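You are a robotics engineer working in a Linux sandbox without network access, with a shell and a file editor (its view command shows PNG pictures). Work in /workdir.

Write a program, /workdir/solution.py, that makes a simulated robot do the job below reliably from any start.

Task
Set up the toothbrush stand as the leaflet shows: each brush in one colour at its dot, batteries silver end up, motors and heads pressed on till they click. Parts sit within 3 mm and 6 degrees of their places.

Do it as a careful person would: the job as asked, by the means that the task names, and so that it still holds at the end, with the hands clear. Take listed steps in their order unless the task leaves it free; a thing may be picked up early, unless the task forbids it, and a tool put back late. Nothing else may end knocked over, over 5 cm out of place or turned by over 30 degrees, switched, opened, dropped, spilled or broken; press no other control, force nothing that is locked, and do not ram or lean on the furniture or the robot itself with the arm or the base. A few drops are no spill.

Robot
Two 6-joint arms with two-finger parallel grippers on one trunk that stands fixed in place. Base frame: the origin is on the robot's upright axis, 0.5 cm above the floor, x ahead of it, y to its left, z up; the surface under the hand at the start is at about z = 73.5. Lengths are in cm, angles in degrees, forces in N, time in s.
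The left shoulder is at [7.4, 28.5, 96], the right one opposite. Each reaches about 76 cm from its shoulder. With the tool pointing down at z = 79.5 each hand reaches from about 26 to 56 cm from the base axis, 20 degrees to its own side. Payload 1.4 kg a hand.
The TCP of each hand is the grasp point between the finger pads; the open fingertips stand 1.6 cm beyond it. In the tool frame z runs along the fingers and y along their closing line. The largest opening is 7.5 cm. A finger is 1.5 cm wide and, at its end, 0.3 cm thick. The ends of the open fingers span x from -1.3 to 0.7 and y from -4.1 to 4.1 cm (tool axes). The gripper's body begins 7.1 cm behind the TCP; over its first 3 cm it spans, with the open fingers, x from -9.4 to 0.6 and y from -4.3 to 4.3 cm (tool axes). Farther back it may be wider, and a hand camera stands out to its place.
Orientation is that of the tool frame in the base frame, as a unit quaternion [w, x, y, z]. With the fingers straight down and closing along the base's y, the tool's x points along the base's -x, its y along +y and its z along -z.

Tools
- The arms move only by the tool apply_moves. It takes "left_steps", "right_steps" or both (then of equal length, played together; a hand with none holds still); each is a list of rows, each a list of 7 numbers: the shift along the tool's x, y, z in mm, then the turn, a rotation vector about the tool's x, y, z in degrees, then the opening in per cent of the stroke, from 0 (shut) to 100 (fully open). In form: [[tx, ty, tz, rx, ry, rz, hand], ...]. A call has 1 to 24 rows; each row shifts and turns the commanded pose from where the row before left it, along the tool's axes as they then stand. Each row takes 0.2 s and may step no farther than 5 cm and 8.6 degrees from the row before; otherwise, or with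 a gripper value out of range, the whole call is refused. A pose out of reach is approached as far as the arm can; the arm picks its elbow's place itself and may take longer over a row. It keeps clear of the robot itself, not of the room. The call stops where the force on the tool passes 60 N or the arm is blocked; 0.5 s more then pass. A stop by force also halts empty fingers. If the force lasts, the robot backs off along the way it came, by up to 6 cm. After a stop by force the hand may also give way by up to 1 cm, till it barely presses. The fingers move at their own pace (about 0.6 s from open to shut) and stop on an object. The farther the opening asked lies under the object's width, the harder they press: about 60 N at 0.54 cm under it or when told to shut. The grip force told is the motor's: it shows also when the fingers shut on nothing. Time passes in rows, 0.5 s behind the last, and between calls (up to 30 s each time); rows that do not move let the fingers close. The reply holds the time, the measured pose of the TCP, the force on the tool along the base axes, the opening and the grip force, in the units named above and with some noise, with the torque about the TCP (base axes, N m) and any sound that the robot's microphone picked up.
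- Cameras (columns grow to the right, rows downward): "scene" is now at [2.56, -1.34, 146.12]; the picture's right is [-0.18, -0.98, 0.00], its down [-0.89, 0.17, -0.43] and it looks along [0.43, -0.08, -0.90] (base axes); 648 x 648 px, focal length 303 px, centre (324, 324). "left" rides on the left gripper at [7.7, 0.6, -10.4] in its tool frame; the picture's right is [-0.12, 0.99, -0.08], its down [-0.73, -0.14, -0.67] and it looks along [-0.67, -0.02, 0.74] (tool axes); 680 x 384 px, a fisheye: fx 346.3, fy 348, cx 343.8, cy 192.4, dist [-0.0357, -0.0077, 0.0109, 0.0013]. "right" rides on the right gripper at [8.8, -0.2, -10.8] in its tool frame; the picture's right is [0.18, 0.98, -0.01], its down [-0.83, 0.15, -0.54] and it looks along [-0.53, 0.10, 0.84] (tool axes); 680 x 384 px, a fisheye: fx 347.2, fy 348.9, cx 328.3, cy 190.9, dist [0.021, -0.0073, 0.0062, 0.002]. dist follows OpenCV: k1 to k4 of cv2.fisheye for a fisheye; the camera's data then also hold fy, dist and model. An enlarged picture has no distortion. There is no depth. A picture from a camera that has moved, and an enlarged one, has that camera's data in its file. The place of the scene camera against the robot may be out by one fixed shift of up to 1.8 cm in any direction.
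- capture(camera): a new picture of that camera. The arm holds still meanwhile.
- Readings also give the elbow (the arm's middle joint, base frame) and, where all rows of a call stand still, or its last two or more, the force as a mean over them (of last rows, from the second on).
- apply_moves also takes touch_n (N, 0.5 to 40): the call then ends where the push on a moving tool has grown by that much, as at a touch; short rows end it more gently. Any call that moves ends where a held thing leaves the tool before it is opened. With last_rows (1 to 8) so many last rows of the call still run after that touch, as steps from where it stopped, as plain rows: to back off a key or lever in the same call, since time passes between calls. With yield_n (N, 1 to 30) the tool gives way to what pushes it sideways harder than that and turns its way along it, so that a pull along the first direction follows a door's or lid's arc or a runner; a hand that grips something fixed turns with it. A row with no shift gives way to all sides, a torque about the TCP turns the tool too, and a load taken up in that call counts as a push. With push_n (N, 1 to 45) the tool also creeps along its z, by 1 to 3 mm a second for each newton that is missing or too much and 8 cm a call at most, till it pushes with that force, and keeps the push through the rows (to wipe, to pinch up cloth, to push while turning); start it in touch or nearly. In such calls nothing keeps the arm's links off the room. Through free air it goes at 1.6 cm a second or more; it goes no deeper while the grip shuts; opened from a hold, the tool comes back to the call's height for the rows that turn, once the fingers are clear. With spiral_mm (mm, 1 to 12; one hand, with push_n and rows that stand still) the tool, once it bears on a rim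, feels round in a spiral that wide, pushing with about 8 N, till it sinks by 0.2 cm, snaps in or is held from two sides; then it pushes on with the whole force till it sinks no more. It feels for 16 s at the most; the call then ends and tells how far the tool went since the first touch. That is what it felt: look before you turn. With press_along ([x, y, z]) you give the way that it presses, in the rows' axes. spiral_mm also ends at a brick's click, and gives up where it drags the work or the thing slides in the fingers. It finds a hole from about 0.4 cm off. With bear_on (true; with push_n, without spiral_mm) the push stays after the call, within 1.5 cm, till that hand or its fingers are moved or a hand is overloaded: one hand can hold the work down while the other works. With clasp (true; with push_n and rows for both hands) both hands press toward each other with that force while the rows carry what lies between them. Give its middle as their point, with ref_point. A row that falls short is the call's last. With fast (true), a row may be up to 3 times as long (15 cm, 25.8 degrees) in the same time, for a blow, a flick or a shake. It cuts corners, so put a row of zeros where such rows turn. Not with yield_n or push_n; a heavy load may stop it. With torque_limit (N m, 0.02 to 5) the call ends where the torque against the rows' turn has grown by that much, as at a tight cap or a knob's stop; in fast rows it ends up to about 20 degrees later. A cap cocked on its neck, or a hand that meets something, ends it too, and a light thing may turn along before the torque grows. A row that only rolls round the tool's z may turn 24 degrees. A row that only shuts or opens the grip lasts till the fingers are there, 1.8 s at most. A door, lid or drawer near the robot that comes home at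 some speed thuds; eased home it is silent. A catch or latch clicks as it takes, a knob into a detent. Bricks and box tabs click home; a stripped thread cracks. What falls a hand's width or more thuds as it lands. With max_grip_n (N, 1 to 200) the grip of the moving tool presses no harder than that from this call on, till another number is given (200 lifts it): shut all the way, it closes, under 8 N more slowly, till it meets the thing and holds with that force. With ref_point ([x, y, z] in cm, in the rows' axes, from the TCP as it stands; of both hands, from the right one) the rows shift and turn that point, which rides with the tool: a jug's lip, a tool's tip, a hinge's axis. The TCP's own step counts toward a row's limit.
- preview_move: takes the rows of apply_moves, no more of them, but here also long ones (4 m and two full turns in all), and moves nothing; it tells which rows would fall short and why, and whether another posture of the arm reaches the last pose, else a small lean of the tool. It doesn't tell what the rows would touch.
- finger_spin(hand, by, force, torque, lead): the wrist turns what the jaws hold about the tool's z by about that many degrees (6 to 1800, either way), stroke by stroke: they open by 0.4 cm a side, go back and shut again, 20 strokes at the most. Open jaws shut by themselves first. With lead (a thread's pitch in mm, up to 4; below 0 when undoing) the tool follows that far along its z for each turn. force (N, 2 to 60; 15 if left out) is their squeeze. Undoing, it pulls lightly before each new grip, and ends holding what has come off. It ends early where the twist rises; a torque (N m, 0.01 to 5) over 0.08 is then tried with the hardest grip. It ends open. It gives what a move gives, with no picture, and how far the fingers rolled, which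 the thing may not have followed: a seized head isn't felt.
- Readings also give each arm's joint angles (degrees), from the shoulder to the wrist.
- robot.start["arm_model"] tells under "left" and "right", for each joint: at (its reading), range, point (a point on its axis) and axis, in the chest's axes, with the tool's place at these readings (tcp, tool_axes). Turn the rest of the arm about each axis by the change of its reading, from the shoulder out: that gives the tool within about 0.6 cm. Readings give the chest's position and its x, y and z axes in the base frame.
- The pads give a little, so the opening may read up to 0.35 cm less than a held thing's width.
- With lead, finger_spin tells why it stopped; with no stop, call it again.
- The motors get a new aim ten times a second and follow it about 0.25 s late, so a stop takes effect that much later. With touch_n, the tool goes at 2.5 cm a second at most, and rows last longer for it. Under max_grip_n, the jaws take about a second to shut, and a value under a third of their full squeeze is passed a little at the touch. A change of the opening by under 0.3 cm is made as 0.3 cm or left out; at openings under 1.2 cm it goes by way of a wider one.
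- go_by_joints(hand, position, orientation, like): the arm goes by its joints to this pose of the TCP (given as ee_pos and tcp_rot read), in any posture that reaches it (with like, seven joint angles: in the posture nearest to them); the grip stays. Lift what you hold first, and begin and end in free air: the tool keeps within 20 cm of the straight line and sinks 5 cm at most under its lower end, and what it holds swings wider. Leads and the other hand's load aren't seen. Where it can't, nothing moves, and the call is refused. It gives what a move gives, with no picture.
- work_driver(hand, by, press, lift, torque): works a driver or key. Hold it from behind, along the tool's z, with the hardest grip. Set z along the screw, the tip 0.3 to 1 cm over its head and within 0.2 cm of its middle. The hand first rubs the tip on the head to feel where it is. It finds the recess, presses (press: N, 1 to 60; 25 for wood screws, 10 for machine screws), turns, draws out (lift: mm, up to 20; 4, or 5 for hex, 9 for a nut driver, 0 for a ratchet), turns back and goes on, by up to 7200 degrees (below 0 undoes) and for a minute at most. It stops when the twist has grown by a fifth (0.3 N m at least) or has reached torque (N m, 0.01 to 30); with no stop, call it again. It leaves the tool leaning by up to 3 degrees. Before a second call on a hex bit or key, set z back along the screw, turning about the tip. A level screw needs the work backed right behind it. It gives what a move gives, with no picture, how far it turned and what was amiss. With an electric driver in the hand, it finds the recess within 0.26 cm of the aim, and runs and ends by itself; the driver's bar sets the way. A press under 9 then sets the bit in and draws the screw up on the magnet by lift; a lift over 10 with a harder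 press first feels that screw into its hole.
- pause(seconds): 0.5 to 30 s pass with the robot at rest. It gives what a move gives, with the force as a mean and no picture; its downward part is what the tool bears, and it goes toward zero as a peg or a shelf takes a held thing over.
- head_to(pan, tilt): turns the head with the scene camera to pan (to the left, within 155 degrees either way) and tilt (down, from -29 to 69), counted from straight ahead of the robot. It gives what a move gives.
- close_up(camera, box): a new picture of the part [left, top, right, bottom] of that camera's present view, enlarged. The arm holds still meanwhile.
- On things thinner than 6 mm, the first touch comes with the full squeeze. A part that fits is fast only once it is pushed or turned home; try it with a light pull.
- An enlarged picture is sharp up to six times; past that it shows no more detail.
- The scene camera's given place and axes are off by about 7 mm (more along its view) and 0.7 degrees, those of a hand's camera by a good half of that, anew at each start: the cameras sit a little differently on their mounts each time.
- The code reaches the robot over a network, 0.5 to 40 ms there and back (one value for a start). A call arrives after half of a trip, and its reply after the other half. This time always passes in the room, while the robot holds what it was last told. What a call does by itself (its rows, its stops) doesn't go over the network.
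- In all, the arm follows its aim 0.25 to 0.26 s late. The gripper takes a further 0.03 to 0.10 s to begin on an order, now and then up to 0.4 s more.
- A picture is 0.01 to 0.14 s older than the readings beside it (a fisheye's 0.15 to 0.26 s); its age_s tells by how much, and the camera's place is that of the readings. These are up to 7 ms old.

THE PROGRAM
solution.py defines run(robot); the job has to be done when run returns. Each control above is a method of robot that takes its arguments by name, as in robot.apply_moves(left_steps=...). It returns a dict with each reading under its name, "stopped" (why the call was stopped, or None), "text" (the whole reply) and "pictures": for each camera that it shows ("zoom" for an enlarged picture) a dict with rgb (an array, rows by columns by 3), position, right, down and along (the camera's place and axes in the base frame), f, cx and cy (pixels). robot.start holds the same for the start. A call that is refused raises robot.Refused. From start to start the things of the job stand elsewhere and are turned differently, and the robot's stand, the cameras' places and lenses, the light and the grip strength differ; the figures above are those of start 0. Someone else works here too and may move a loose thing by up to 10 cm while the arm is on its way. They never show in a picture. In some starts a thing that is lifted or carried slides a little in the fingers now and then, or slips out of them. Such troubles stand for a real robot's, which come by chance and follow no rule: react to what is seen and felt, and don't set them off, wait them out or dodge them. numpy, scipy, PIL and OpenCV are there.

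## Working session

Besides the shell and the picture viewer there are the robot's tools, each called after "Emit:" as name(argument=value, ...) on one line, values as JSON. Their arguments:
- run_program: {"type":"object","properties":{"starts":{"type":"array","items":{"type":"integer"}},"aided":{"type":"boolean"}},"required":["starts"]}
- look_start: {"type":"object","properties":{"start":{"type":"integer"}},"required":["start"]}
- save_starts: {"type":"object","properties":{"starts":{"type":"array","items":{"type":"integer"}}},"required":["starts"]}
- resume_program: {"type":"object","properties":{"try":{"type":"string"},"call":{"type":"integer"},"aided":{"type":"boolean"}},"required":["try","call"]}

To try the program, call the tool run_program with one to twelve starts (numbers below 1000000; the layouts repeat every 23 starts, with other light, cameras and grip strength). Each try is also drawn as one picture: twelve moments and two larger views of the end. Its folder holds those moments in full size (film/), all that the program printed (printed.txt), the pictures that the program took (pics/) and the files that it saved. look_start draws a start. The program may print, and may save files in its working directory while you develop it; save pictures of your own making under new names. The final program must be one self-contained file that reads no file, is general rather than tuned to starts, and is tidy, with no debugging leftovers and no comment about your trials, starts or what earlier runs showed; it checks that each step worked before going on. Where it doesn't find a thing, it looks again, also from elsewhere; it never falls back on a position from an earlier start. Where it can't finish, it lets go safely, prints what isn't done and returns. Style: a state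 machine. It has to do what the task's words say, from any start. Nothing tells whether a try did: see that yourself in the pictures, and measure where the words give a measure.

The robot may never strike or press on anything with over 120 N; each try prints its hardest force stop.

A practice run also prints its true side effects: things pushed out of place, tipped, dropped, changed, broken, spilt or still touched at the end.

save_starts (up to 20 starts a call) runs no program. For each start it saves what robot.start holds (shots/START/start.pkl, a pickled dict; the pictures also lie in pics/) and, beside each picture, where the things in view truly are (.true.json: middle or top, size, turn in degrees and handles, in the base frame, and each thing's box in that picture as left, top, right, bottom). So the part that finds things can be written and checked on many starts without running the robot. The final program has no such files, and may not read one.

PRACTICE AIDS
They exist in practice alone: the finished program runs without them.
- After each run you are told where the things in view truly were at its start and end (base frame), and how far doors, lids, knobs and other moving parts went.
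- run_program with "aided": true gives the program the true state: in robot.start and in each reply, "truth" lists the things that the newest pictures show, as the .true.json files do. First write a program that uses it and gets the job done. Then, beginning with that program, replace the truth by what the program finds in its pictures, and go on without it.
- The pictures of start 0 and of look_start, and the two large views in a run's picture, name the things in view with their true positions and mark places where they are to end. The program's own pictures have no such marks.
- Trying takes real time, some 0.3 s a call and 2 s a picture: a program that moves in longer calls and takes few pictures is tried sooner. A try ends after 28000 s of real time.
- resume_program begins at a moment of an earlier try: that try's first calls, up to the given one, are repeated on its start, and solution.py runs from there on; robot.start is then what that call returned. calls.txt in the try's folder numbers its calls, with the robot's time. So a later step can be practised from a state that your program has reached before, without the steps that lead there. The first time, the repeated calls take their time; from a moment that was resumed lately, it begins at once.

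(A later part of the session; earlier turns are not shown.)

Emit:
run_program(starts=[1059,1060,1061,1062,1063,1064,1065,1066], aided=true)

```text
start 1059: the program ran to its end; ended at 1421 s after 963 calls; force stops 0; side effects: none; picture: runs/052_start1059/film.png
truly, at the start (base frame, cm): toothbrush stand middle [46.9, 2.2, 76.5], turned -73.0 degrees; blue brush handle middle [38.0, -11.6, 77.9], turned 42.0 degrees; battery middle [32.4, -11.7, 76.9], turned 61.0 degrees; red brush handle middle [25.8, 7.7, 77.9], turned -110.0 degrees; battery middle [54.0, 12.6, 76.9], turned -155.0 degrees; green brush handle middle [69.1, 28.3, 77.9], turned 141.0 degrees; battery middle [55.2, 3.3, 76.9], turned -37.0 degrees; yellow rinsing beaker middle [39.2, -35.6, 78.6], turned 124.0 degrees; teal toothpaste tube middle [65.1, -31.7, 80.0], turned 167.0 degrees; blue brush motor middle [47.7, 24.0, 75.8], turned 129.0 degrees; blue brush head middle [53.6, -16.9, 78.3], turned -59.0 degrees; red brush motor middle [38.1, 27.8, 75.8], turned 83.0 degrees; red brush head middle [56.3, -22.9, 78.3], turned -81.0 degrees; green brush motor middle [43.2, 34.4, 75.8], turned 44.0 degrees; green brush head middle [57.7, -18.1, 78.3], turned -85.0 degrees; spares holder middle [54.0, -20.5, 75.5], turned -74.0 degrees
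truly, at the end (base frame, cm): toothbrush stand middle [46.9, 2.2, 76.5], turned -73.0 degrees; blue brush handle middle [45.9, 6.4, 79.4], turned 61.0 degrees; battery middle [49.0, -4.1, 81.6], turned 60.0 degrees; red brush handle middle [47.5, 1.1, 79.4], turned -141.0 degrees; battery middle [45.9, 6.4, 81.6], turned 165.0 degrees; green brush handle middle [49.0, -4.1, 79.4], turned 140.0 degrees; battery middle [47.5, 1.1, 81.6], turned -36.0 degrees; yellow rinsing beaker middle [44.1, 12.5, 80.1], turned 173.0 degrees; teal toothpaste tube middle [50.4, -9.0, 81.5], turned -73.0 degrees; blue brush motor middle [45.9, 6.4, 85.3], turned -105.0 degrees; blue brush head middle [45.8, 6.4, 90.3], turned -73.0 degrees; red brush motor middle [47.5, 1.1, 85.3], turned -118.0 degrees; red brush head middle [47.4, 1.1, 90.3], turned -74.0 degrees; green brush motor middle [49.0, -4.1, 85.3], turned 98.0 degrees; green brush head middle [48.9, -4.1, 90.3], turned -74.0 degrees; spares holder middle [54.0, -20.5, 75.5], turned -74.0 degrees
The stand is set up.

start 1060: the program ran to its end; ended at 1641 s after 1044 calls; force stops 0; side effects: none; picture: runs/052_start1060/film.png
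truly, at the start (base frame, cm): toothbrush stand middle [38.7, 4.9, 75.1], turned 108.0 degrees; blue brush handle middle [37.9, 32.6, 76.5], turned -8.0 degrees; battery middle [59.7, -2.1, 75.5], turned 151.0 degrees; red brush handle middle [29.8, 33.3, 76.5], turned 78.0 degrees; battery middle [55.2, -0.6, 75.5], turned -161.0 degrees; green brush handle middle [56.2, 17.0, 76.5], turned -124.0 degrees; battery middle [65.6, -38.4, 75.5], turned 23.0 degrees; yellow rinsing beaker middle [68.3, -27.3, 77.2], turned 132.0 degrees; teal toothpaste tube middle [32.3, -36.1, 78.6], turned -167.0 degrees; blue brush motor middle [51.9, 37.7, 74.3], turned 97.0 degrees; blue brush head middle [53.3, -30.3, 76.9], turned -54.0 degrees; red brush motor middle [47.1, 24.4, 74.3], turned -3.0 degrees; red brush head middle [52.4, -33.2, 76.9], turned -83.0 degrees; green brush motor middle [43.9, 34.6, 74.3], turned 85.0 degrees; green brush head middle [52.8, -26.3, 76.9], turned -98.0 degrees; spares holder middle [51.8, -29.9, 74.1], turned -83.0 degrees
truly, at the end (base frame, cm): toothbrush stand middle [38.7, 4.9, 75.1], turned 108.0 degrees; blue brush handle middle [39.8, 0.8, 78.0], turned -58.0 degrees; battery middle [39.7, 0.7, 80.2], turned 165.0 degrees; red brush handle middle [38.0, 6.0, 78.0], turned 66.0 degrees; battery middle [38.1, 5.9, 80.2], turned -164.0 degrees; green brush handle middle [36.3, 11.2, 78.0], turned -104.0 degrees; yellow rinsing beaker middle [41.9, -5.2, 78.7], turned -140.0 degrees; teal toothpaste tube middle [34.6, 16.0, 80.1], turned 109.0 degrees; blue brush motor middle [39.8, 0.8, 83.9], turned 118.0 degrees; blue brush head middle [39.9, 0.8, 88.9], turned 109.0 degrees; red brush motor middle [38.0, 6.0, 83.9],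 turned 134.0 degrees; red brush head middle [38.2, 6.0, 88.9], turned 108.0 degrees; green brush motor middle [36.3, 11.2, 83.9], turned 159.0 degrees; green brush head middle [36.5, 11.2, 88.9], turned 109.0 degrees; spares holder middle [51.8, -29.9, 74.1], turned -83.0 degrees
The stand is set up.

start 1061: the program ran to its end; ended at 1765 s after 1148 calls; force stops 0; side effects: none; picture: runs/052_start1061/film.png
truly, at the start (base frame, cm): toothbrush stand middle [43.1, 7.9, 76.3], turned 98.0 degrees; blue brush handle middle [62.2, 18.9, 77.7], turned -138.0 degrees; battery middle [51.3, -18.3, 76.7], turned 121.0 degrees; red brush handle middle [46.6, -23.4, 77.7], turned -33.0 degrees; battery middle [68.5, 13.5, 76.7], turned 155.0 degrees; green brush handle middle [48.3, 55.0, 77.7], turned -25.0 degrees; battery middle [52.3, -21.6, 76.7], turned 125.0 degrees; yellow rinsing beaker middle [57.7, 5.6, 78.4], turned 37.0 degrees; teal toothpaste tube middle [41.1, 35.8, 79.9], turned -140.0 degrees; blue brush motor middle [57.2, 23.8, 75.5], turned 92.0 degrees; blue brush head middle [66.6, -16.3, 78.1], turned -49.0 degrees; red brush motor middle [53.0, 40.8, 75.5], turned 47.0 degrees; red brush head middle [62.4, -6.8, 78.1], turned -87.0 degrees; green brush motor middle [47.4, 49.3, 75.5], turned -2.0 degrees; green brush head middle [65.7, -11.3, 78.1], turned -73.0 degrees; spares holder middle [64.3, -12.5, 75.3], turned -63.0 degrees
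truly, at the end (base frame, cm): toothbrush stand middle [43.1, 7.9, 76.3], turned 98.0 degrees; blue brush handle middle [43.5, 3.5, 79.3], turned -165.0 degrees; red brush handle middle [42.7, 9.1, 79.3], turned 5.0 degrees; battery middle [42.7, 9.1, 81.6], turned 134.0 degrees; green brush handle middle [42.0, 14.6, 79.3], turned -82.0 degrees; yellow rinsing beaker middle [44.5, -3.0, 80.0], turned 60.0 degrees; teal toothpaste tube middle [41.1, 19.8, 81.5], turned -82.0 degrees; blue brush motor middle [43.5, 3.5, 85.4], turned 148.0 degrees; blue brush head middle [43.7, 3.5, 90.5], turned 97.0 degrees; red brush motor middle [42.7, 9.1, 85.4], turned 131.0 degrees; red brush head middle [42.8, 9.1, 90.5], turned 99.0 degrees; green brush motor middle [42.0, 14.6, 85.4], turned 153.0 degrees; green brush head middle [42.1, 14.6, 90.5], turned 98.0 degrees
truly, parts that move: bathroom door lever turns from 0 (shut) to 40 (open) degrees: -0 at the start, -0 to -0 on the way, -0 at the end
The stand is set up.

start 1062: the program ran to its end; ended at 1561 s after 1018 calls; force stops 0; side effects: none; picture: runs/052_start1062/film.png
truly, at the start (base frame, cm): toothbrush stand middle [31.2, 13.2, 75.0], turned -99.0 degrees; blue brush handle middle [20.5, 41.9, 76.4], turned 134.0 degrees; battery middle [46.4, -5.6, 75.4], turned -179.0 degrees; red brush handle middle [42.1, 38.4, 76.4], turned -39.0 degrees; battery middle [51.9, -2.9, 75.4], turned 155.0 degrees; green brush handle middle [18.9, 35.8, 76.4], turned 157.0 degrees; battery middle [56.2, -13.3, 75.4], turned -108.0 degrees; yellow rinsing beaker middle [34.8, -9.0, 77.1], turned -114.0 degrees; teal toothpaste tube middle [31.7, -29.9, 78.5], turned -8.0 degrees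; blue brush motor middle [52.0, 47.9, 74.3], turned 29.0 degrees; blue brush head middle [46.8, -10.0, 76.8], turned -52.0 degrees; red brush motor middle [38.4, 52.7, 74.3], turned 156.0 degrees; red brush head middle [49.9, -13.7, 76.8], turned -81.0 degrees; green brush motor middle [38.6, 32.2, 74.3], turned 13.0 degrees; green brush head middle [51.5, -17.9, 76.8], turned -44.0 degrees; toothbrush leaflet middle [66.6, 20.2, 87.2], turned -93.0 degrees
truly, at the end (base frame, cm): toothbrush stand middle [31.2, 13.2, 75.0], turned -99.0 degrees; blue brush handle middle [32.1, 17.3, 78.0], turned 122.0 degrees; red brush handle middle [31.3, 12.0, 78.0], turned -47.0 degrees; battery middle [32.0, 17.4, 80.1], turned -163.0 degrees; green brush handle middle [30.4, 6.7, 78.0], turned 65.0 degrees; yellow rinsing beaker middle [33.1, 23.5, 78.6], turned 33.0 degrees; teal toothpaste tube middle [29.5, 1.7, 80.0], turned -100.0 degrees; blue brush motor middle [32.1, 17.3, 83.8], turned -155.0 degrees; blue brush head middle [32.0, 17.3, 88.7], turned -98.0 degrees; red brush motor middle [31.3, 12.0, 83.8], turned -34.0 degrees; red brush head middle [31.1, 12.0, 88.7], turned -99.0 degrees; green brush motor middle [30.4, 6.7, 83.8], turned 140.0 degrees; green brush head middle [30.2, 6.7, 88.7], turned -100.0 degrees; spares holder middle [46.1, -16.3, 74.1], turned -71.0 degrees; toothbrush leaflet middle [66.6, 20.2, 87.2], turned -93.0 degrees
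grasp: the blue motor isn't where it was
The stand is set up.

start 1063: the program ran to its end; ended at 1578 s after 1005 calls; force stops 0; side effects: none; picture: runs/052_start1063/film.png
truly, at the start (base frame, cm): toothbrush stand middle [37.4, 15.4, 76.7], turned -79.0 degrees; blue brush handle middle [45.6, 31.4, 78.1], turned 75.0 degrees; battery middle [62.9, 4.5, 77.0], turned 29.0 degrees; red brush handle middle [42.8, 46.2, 78.1], turned 12.0 degrees; battery middle [55.0, -1.2, 77.0], turned -133.0 degrees; green brush handle middle [28.1, 43.5, 78.1], turned 129.0 degrees; battery middle [43.4, -5.6, 77.0], turned -119.0 degrees; yellow rinsing beaker middle [53.2, 11.5, 78.7], turned -47.0 degrees; teal toothpaste tube middle [76.7, -14.9, 80.1], turned -72.0 degrees; blue brush motor middle [39.5, 39.3, 76.0], turned -21.0 degrees; blue brush head middle [66.4, -11.1, 78.4], turned -61.0 degrees; red brush motor middle [58.9, 34.1, 76.0], turned 104.0 degrees; red brush head middle [62.0, -10.7, 78.4], turned -50.0 degrees; green brush motor middle [33.9, 50.4, 76.0], turned -36.0 degrees; green brush head middle [60.7, -3.8, 78.4], turned -63.0 degrees
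truly, at the end (base frame, cm): toothbrush stand middle [37.4, 15.4, 76.7], turned -79.0 degrees; blue brush handle middle [36.8, 19.6, 79.5], turned 58.0 degrees; battery middle [38.8, 9.2, 81.7], turned -5.0 degrees; red brush handle middle [37.9, 14.4, 79.5], turned 0.0 degrees; green brush handle middle [38.9, 9.2, 79.5], turned 124.0 degrees; battery middle [36.8, 19.6, 81.7], turned -107.0 degrees; yellow rinsing beaker middle [35.6, 25.7, 80.2], turned 52.0 degrees; teal toothpaste tube middle [39.8, 4.2, 81.6], turned -80.0 degrees; blue brush motor middle [36.8, 19.6, 85.3], turned -49.0 degrees; blue brush head middle [36.7, 19.6, 90.2], turned -79.0 degrees; red brush motor middle [37.9, 14.4, 85.3], turned 43.0 degrees; red brush head middle [37.8, 14.3, 90.1], turned -79.0 degrees; green brush motor middle [38.9, 9.2, 85.3], turned -140.0 degrees; green brush head middle [38.7, 9.2, 90.1], turned -79.0 degrees
truly, parts that move: bathroom door lever turns from 0 (shut) to 40 (open) degrees: -0 at the start, -0 to -0 on the way, -0 at the end
The stand is set up.

start 1064: the program ran to its end; ended at 1462 s after 996 calls; force stops 0; side effects: none; picture: runs/052_start1064/film.png
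truly, at the start (base frame, cm): toothbrush stand middle [44.9, 0.6, 75.6], turned -89.0 degrees; blue brush handle middle [46.2, 38.4, 77.2], turned -179.0 degrees; battery middle [56.5, -9.5, 76.0], turned 152.0 degrees; red brush handle middle [31.0, 11.6, 77.2], turned 131.0 degrees; battery middle [33.7, -37.1, 76.0], turned 107.0 degrees; green brush handle middle [46.6, 18.9, 77.2], turned -134.0 degrees; battery middle [61.2, -15.6, 76.0], turned -111.0 degrees; yellow rinsing beaker middle [55.6, -0.2, 77.9], turned -4.0 degrees; teal toothpaste tube middle [45.0, -37.4, 79.4], turned -35.0 degrees; blue brush motor middle [60.2, 25.5, 74.8], turned -174.0 degrees; blue brush head middle [54.8, -29.5, 77.5], turned -99.0 degrees; red brush motor middle [45.0, 29.5, 74.8], turned -150.0 degrees; red brush head middle [54.5, -26.1, 77.5], turned -99.0 degrees; green brush motor middle [60.7, 37.0, 74.8], turned -102.0 degrees; green brush head middle [55.7, -32.2, 77.5], turned -95.0 degrees; spares holder middle [53.7, -29.8, 74.6], turned -84.0 degrees
truly, at the end (base frame, cm): toothbrush stand middle [44.9, 0.6, 75.6], turned -89.0 degrees; blue brush handle middle [45.1, 5.3, 78.8], turned 143.0 degrees; red brush handle middle [45.2, -0.7, 78.8], turned 132.0 degrees; battery middle [45.2, 5.3, 81.2], turned -176.0 degrees; green brush handle middle [45.2, -6.5, 78.8], turned -136.0 degrees; yellow rinsing beaker middle [45.1, 12.1, 79.5], turned -29.0 degrees; teal toothpaste tube middle [45.3, -12.0, 81.1], turned 92.0 degrees; blue brush motor middle [45.1, 5.3, 85.2], turned -138.0 degrees; blue brush head middle [45.0, 5.3, 90.5], turned -88.0 degrees; red brush motor middle [45.2, -0.7, 85.2], turned 36.0 degrees; red brush head middle [45.1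, -0.7, 90.5], turned -90.0 degrees; green brush motor middle [45.2, -6.5, 85.2], turned 118.0 degrees; green brush head middle [45.1, -6.5, 90.5], turned -89.0 degrees; spares holder middle [53.7, -29.8, 74.6], turned -84.0 degrees
grasp: stopped in row 5 (right hand): the held thing left the tool; the commanded pose is now the measured one
The stand is set up.

start 1065: the program ran to its end; ended at 1598 s after 1013 calls; force stops 0; side effects: none; picture: runs/052_start1065/film.png
truly, at the start (base frame, cm): toothbrush stand middle [30.5, 5.4, 76.6], turned -85.0 degrees; blue brush handle middle [48.3, 40.5, 78.0], turned -43.0 degrees; battery middle [50.0, -9.4, 77.0], turned -9.0 degrees; red brush handle middle [40.9, 49.6, 78.0], turned 33.0 degrees; battery middle [32.7, -17.1, 77.0], turned 163.0 degrees; green brush handle middle [44.1, 7.4, 78.0], turned -144.0 degrees; battery middle [38.3, -23.1, 77.0], turned 172.0 degrees; yellow rinsing beaker middle [33.2, -26.2, 78.7], turned -136.0 degrees; teal toothpaste tube middle [42.9, 2.3, 80.1], turned 154.0 degrees; blue brush motor middle [33.4, 47.3, 75.9], turned 115.0 degrees; blue brush head middle [50.5, -19.1, 78.4], turned -70.0 degrees; red brush motor middle [19.6, 32.4, 75.9], turned -145.0 degrees; red brush head middle [50.4, -22.9, 78.4], turned -101.0 degrees; green brush motor middle [37.8, 28.4, 75.9], turned -128.0 degrees; green brush head middle [48.4, -16.9, 78.4], turned -75.0 degrees; spares holder middle [48.8, -20.9, 75.6], turned -75.0 degrees
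truly, at the end (base frame, cm): toothbrush stand middle [30.5, 5.4, 76.6], turned -85.0 degrees; blue brush handle middle [30.4, 9.7, 79.5], turned -66.0 degrees; red brush handle middle [30.8, 4.3, 79.5], turned 17.0 degrees; green brush handle middle [31.3, -1.1, 79.5], turned 90.0 degrees; yellow rinsing beaker middle [29.8, 16.1, 80.2], turned 23.0 degrees; teal toothpaste tube middle [31.8, -6.1, 81.6], turned 95.0 degrees; blue brush motor middle [30.4, 9.7, 85.4], turned -26.0 degrees; blue brush head middle [30.2, 9.7, 90.4], turned -85.0 degrees; red brush motor middle [30.8, 4.3, 85.4], turned -15.0 degrees; red brush head middle [30.7, 4.3, 90.4], turned -84.0 degrees; green brush motor middle [31.3, -1.1, 85.4], turned -172.0 degrees; green brush head middle [31.1, -1.1, 90.4], turned -85.0 degrees; spares holder middle [48.8, -20.9, 75.6], turned -75.0 degrees; toothbrush leaflet middle [61.3, 16.1, 88.3], turned -85.0 degrees
grasp: the blue motor isn't where it was
The stand is set up.

start 1066: the program ran to its end; ended at 1701 s after 1128 calls; force stops 0; side effects: none; picture: runs/052_start1066/film.png
truly, at the start (base frame, cm): toothbrush stand middle [38.4, -2.0, 76.1], turned -90.0 degrees; blue brush handle middle [54.8, 11.2, 77.5], turned 77.0 degrees; battery middle [62.9, -10.0, 76.5], turned -19.0 degrees; red brush handle middle [40.0, 35.6, 77.5], turned 34.0 degrees; battery middle [50.3, -6.7, 76.5], turned 165.0 degrees; green brush handle middle [34.1, 24.8, 77.5], turned -114.0 degrees; battery middle [35.5, -22.6, 76.5], turned -86.0 degrees; yellow rinsing beaker middle [73.6, -31.6, 78.1], turned -157.0 degrees; teal toothpaste tube middle [57.4, -2.2, 79.6], turned 80.0 degrees; blue brush motor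 middle [50.0, 42.0, 75.3], turned -128.0 degrees; blue brush head middle [57.1, -26.7, 77.8], turned -98.0 degrees; red brush motor middle [47.8, 29.9, 75.3], turned 143.0 degrees; red brush head middle [60.1, -32.2, 77.8], turned -71.0 degrees; green brush motor middle [45.5, 18.2, 75.3], turned -119.0 degrees; green brush head middle [57.8, -23.8, 77.8], turned -95.0 degrees; spares holder middle [56.1, -27.4, 75.1], turned -86.0 degrees
truly, at the end (base frame, cm): toothbrush stand middle [38.4, -2.0, 76.1], turned -90.0 degrees; blue brush handle middle [38.6, 2.3, 79.0], turned 59.0 degrees; red brush handle middle [38.6, -3.1, 79.0], turned 19.0 degrees; green brush handle middle [38.5, -8.5, 79.0], turned -112.0 degrees; battery middle [38.6, -3.1, 81.2], turned -84.0 degrees; yellow rinsing beaker middle [38.7, 8.6, 79.7], turned 172.0 degrees; teal toothpaste tube middle [38.5, -13.6, 81.1], turned -91.0 degrees; blue brush motor middle [38.6, 2.3, 84.9], turned 41.0 degrees; blue brush head middle [38.5, 2.3, 89.8], turned -90.0 degrees; red brush motor middle [38.6, -3.1, 84.9], turned 10.0 degrees; red brush head middle [38.4, -3.1, 89.8], turned -91.0 degrees; green brush motor middle [38.5, -8.5, 84.9], turned 117.0 degrees; green brush head middle [38.4, -8.5, 89.8], turned -90.0 degrees; spares holder middle [56.0, -27.3, 75.1], turned -85.0 degrees
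carry: the arm fell short
carry: the arm fell short
carry: the arm fell short
The stand is set up.
```

```bash
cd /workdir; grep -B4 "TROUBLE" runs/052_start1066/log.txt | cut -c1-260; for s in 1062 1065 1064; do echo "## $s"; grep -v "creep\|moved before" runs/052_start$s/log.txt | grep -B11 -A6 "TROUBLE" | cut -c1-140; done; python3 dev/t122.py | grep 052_
```

```text
[915] == CARRY tube t=1350 real=1647 MB=234/274
[919] stand right 251 268 [ 0.1  -0.29 -0.03 -0.06  0.59 -0.43] 
[920] REPLY None ['left hand out of reach, approached as far as the arm can: row 24 (row 24: the arm would meet the other arm; short by 1.1 cm and 2.0 degrees)']
[920] astray [-1.45  1.66 -1.62 -1.37 -2.06 -3.44] [0. 0. 0. 0. 0. 0.] [-1.6  7.7 -5.2]
[920] TROUBLE the arm fell short
--
[925] == CARRY tube t=1372 real=1669 MB=234/274
[930] stand right 212 223 [-0.04  0.14  0.06 -0.12 -0.08  0.3 ] 
[931] REPLY None ['left hand out of reach, approached as far as the arm can: row 24 (row 24: the arm would meet the other arm; short by 0.9 cm and 2.0 degrees)']
[931] astray [-1.36  1.6  -1.39 -1.39 -2.16 -3.25] [0. 0. 0. 0. 0. 0.] [-1.1  5.8 -3.6]
[931] TROUBLE the arm fell short
--
[936] == CARRY tube t=1396 real=1699 MB=234/274
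[941] stand right 234 250 [ 0.04  0.   -0.02  0.16  0.05 -0.09] 
[942] REPLY None ['left hand out of reach, approached as far as the arm can: row 24 (row 24: the arm would meet the other arm; short by 0.7 cm and 1.0 degrees)']
[942] astray [-1.3   2.03 -1.81 -1.12 -2.27 -3.14] [0. 0. 0. 0. 0. 0.] [-1.4  5.4 -3.4]
[942] TROUBLE the arm fell short
## 1062
[346] == CHOOSE battery t=529 real=594 MB=223/278
[346] leg blue motor left cost 16.47 g 100.00 1.10 skew 0.00 None [26.   35.47 74.4 ]
[346] == APPROACH blue motor t=529 real=605 MB=242/278
[346] tight route 3.20 2 [3.45 0.68] [17, 13]
[354] loose blue motor 0.91 0.92 [-0.3  -0.03  0.03 -0.15  0.26  0.17]
[354] == GRASP blue motor t=560 real=623 MB=238/278
[357] poise 2 [3, 4] [-0.02 -0.11] 1.18 fold 52.53
[358] dipped [ 0.13 -0.02  0.38] 1.71 [ 1.   -0.02 -0.02]
[359] dipped [-0.02 -0.13 -0.02] 1.67 [ 0.51  0.   -0.  ]
[360] ends 0.29 0.31
[360] loose blue motor 0.00 0.29 [-0.08  0.04  0.02 -0.41  0.82 -2.75]
[360] TROUBLE the blue motor isn't where it was
[360] == RECOVER blue motor t=568 real=629 MB=225/278
[363] == CHOOSE blue motor t=572 real=632 MB=225/278
[363] == SEARCH blue motor t=572 real=632 MB=225/278
[372] census blue motor 0.99 [43.83 46.   74.38] False True
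[372] == CHOOSE blue motor t=590 real=644 MB=247/278
[372] leg blue motor left cost 16.66 g 80.00 1.10 skew 0.00 None [24.73 35.81 74.4 ]
## 1065
[328] == CHOOSE battery t=517 real=576 MB=221/263
[328] leg blue motor left cost 17.15 g -90.00 1.10 skew 0.00 None [42.56 42.   75.85]
[328] == APPROACH blue motor t=517 real=582 MB=226/263
[328] tight route 3.20 2 [3.45 0.75] [17, 11]
[330] tight route 2 0.70 [3.45 1.12] [17, 17]
[335] loose blue motor 0.91 0.92 [ 0.04 -0.08  0.07 -0.37 -0.17  0.27]
[335] == GRASP blue motor t=543 real=599 MB=233/263
[337] poise 1 [3, 4] [-0.05  0.04] 0.87 fold 106.15
[338] dipped [-0.01  0.14  0.17] 1.31 [1.32 0.   0.09]
[339] ends 0.22 0.20
[339] loose blue motor 0.03 0.22 [-0.43 -3.68  0.1   0.34  0.16  1.37]
[339] TROUBLE the blue motor isn't where it was
[339] == RECOVER blue motor t=549 real=604 MB=233/269
[342] == CHOOSE blue motor t=554 real=607 MB=233/269
[342] == SEARCH blue motor t=554 real=607 MB=233/269
[342] tight route 2 0.70 [1.06 3.45] [17, 17]
[348] tight route 3.20 2 [3.45 0.67] [17, 17]
[353] census blue motor 0.58 [37.65 38.82 75.9 ] False True
## 1064
[317] == APPROACH battery t=465 real=521 MB=239/267
[319] tight route 2 0.70 [3.45 0.58] [17, 17]
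[324] loose battery 0.74 0.89 [ 0.02  0.07 -0.06 -0.14  0.1  -0.12]
[324] == GRASP battery t=486 real=533 MB=240/268
[326] poise 1 [3, 4] [0.04 0.11] 0.61 fold 123.77
[327] dipped [ 0.02  0.16 -0.02] 1.02 [ 1.36 -0.03  0.09]
[328] loose battery 0.57 0.90 [ 0.18  0.15  0.02  0.    0.03 -0.31]
[328] grasp miss [-0.13 -0.11  0.01] gap 4.68
[330] poise 2 [3, 4] [ 0.   -0.01] 0.02 fold 123.76
[332] closed 1.39 1.48 22.10
[333] REPLY stopped in row 5 (right hand): the held thing left the tool; the commanded pose is now the measured one ['stopped in row 5 (righ
[333] TROUBLE stopped in row 5 (right hand): the held thing left the tool; the commanded pose is now the measured one
[333] == RECOVER battery t=499 real=543 MB=240/268
[339] == CHOOSE battery t=506 real=547 MB=240/268
[339] == SEARCH battery t=506 real=547 MB=240/268
[339] tight route 2 0.70 [0.52 2.8 ] [17, 17]
[345] tight route 3.20 2 [0.93 3.45] [12, 17]
[350] census battery 0.27 [ 34.81 -36.77  76.09] True True
052_start1066 920 left row 24 mine 3.1 hand0.9-fore0.7 14.5 | yaw0.0-fore0.2 14.9 | hand1.0-wr0.1 15.8 | yaw0.0-upper1.0 16.0
052_start1066 931 left row 24 mine 3.1 hand1.0-fore0.8 14.4 | yaw0.0-fore0.2 14.9 | hand1.0-wr0.1 15.6 | yaw0.0-upper1.0 16.2
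052_start1066 942 left row 24 mine 3.3 hand1.0-fore0.8 14.4 | yaw0.0-fore0.2 15.1 | hand1.0-wr0.1 15.7 | yaw0.0-upper1.0 16.3
```

```bash
cd /workdir && ls && wc -l src/*.py && grep -n "GUARD" src/*.py
```

```text
dev
pics
runs
shots
solution.py
src
start0
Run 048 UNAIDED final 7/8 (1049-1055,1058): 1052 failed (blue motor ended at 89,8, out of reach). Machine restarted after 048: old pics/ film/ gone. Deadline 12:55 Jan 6
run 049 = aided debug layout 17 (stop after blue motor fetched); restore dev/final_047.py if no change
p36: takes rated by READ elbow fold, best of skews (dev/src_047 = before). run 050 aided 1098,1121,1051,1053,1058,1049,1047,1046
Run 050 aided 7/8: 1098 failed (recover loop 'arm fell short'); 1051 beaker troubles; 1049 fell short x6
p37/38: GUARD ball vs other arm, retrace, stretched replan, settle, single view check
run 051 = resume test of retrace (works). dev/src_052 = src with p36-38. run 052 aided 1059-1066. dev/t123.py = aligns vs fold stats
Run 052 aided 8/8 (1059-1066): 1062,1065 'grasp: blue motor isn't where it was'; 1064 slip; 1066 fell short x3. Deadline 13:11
   218 src/a_base.py
   432 src/b_vision.py
   201 src/c_parts.py
   356 src/d_arm.py
   194 src/e_space.py
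   147 src/f_see.py
   246 src/g_find.py
   323 src/h_plan.py
   160 src/i_track.py
   705 src/k_job.py
   129 src/z_dbg.py
  3111 total
src/e_space.py:7:GUARD = 7       # the robot stops a hand whose grasp point comes this close to the other arm
src/e_space.py:105:        guard = self.distances(tool[:, :3, 3], np.full(len(q), GUARD), self.limbs)
```

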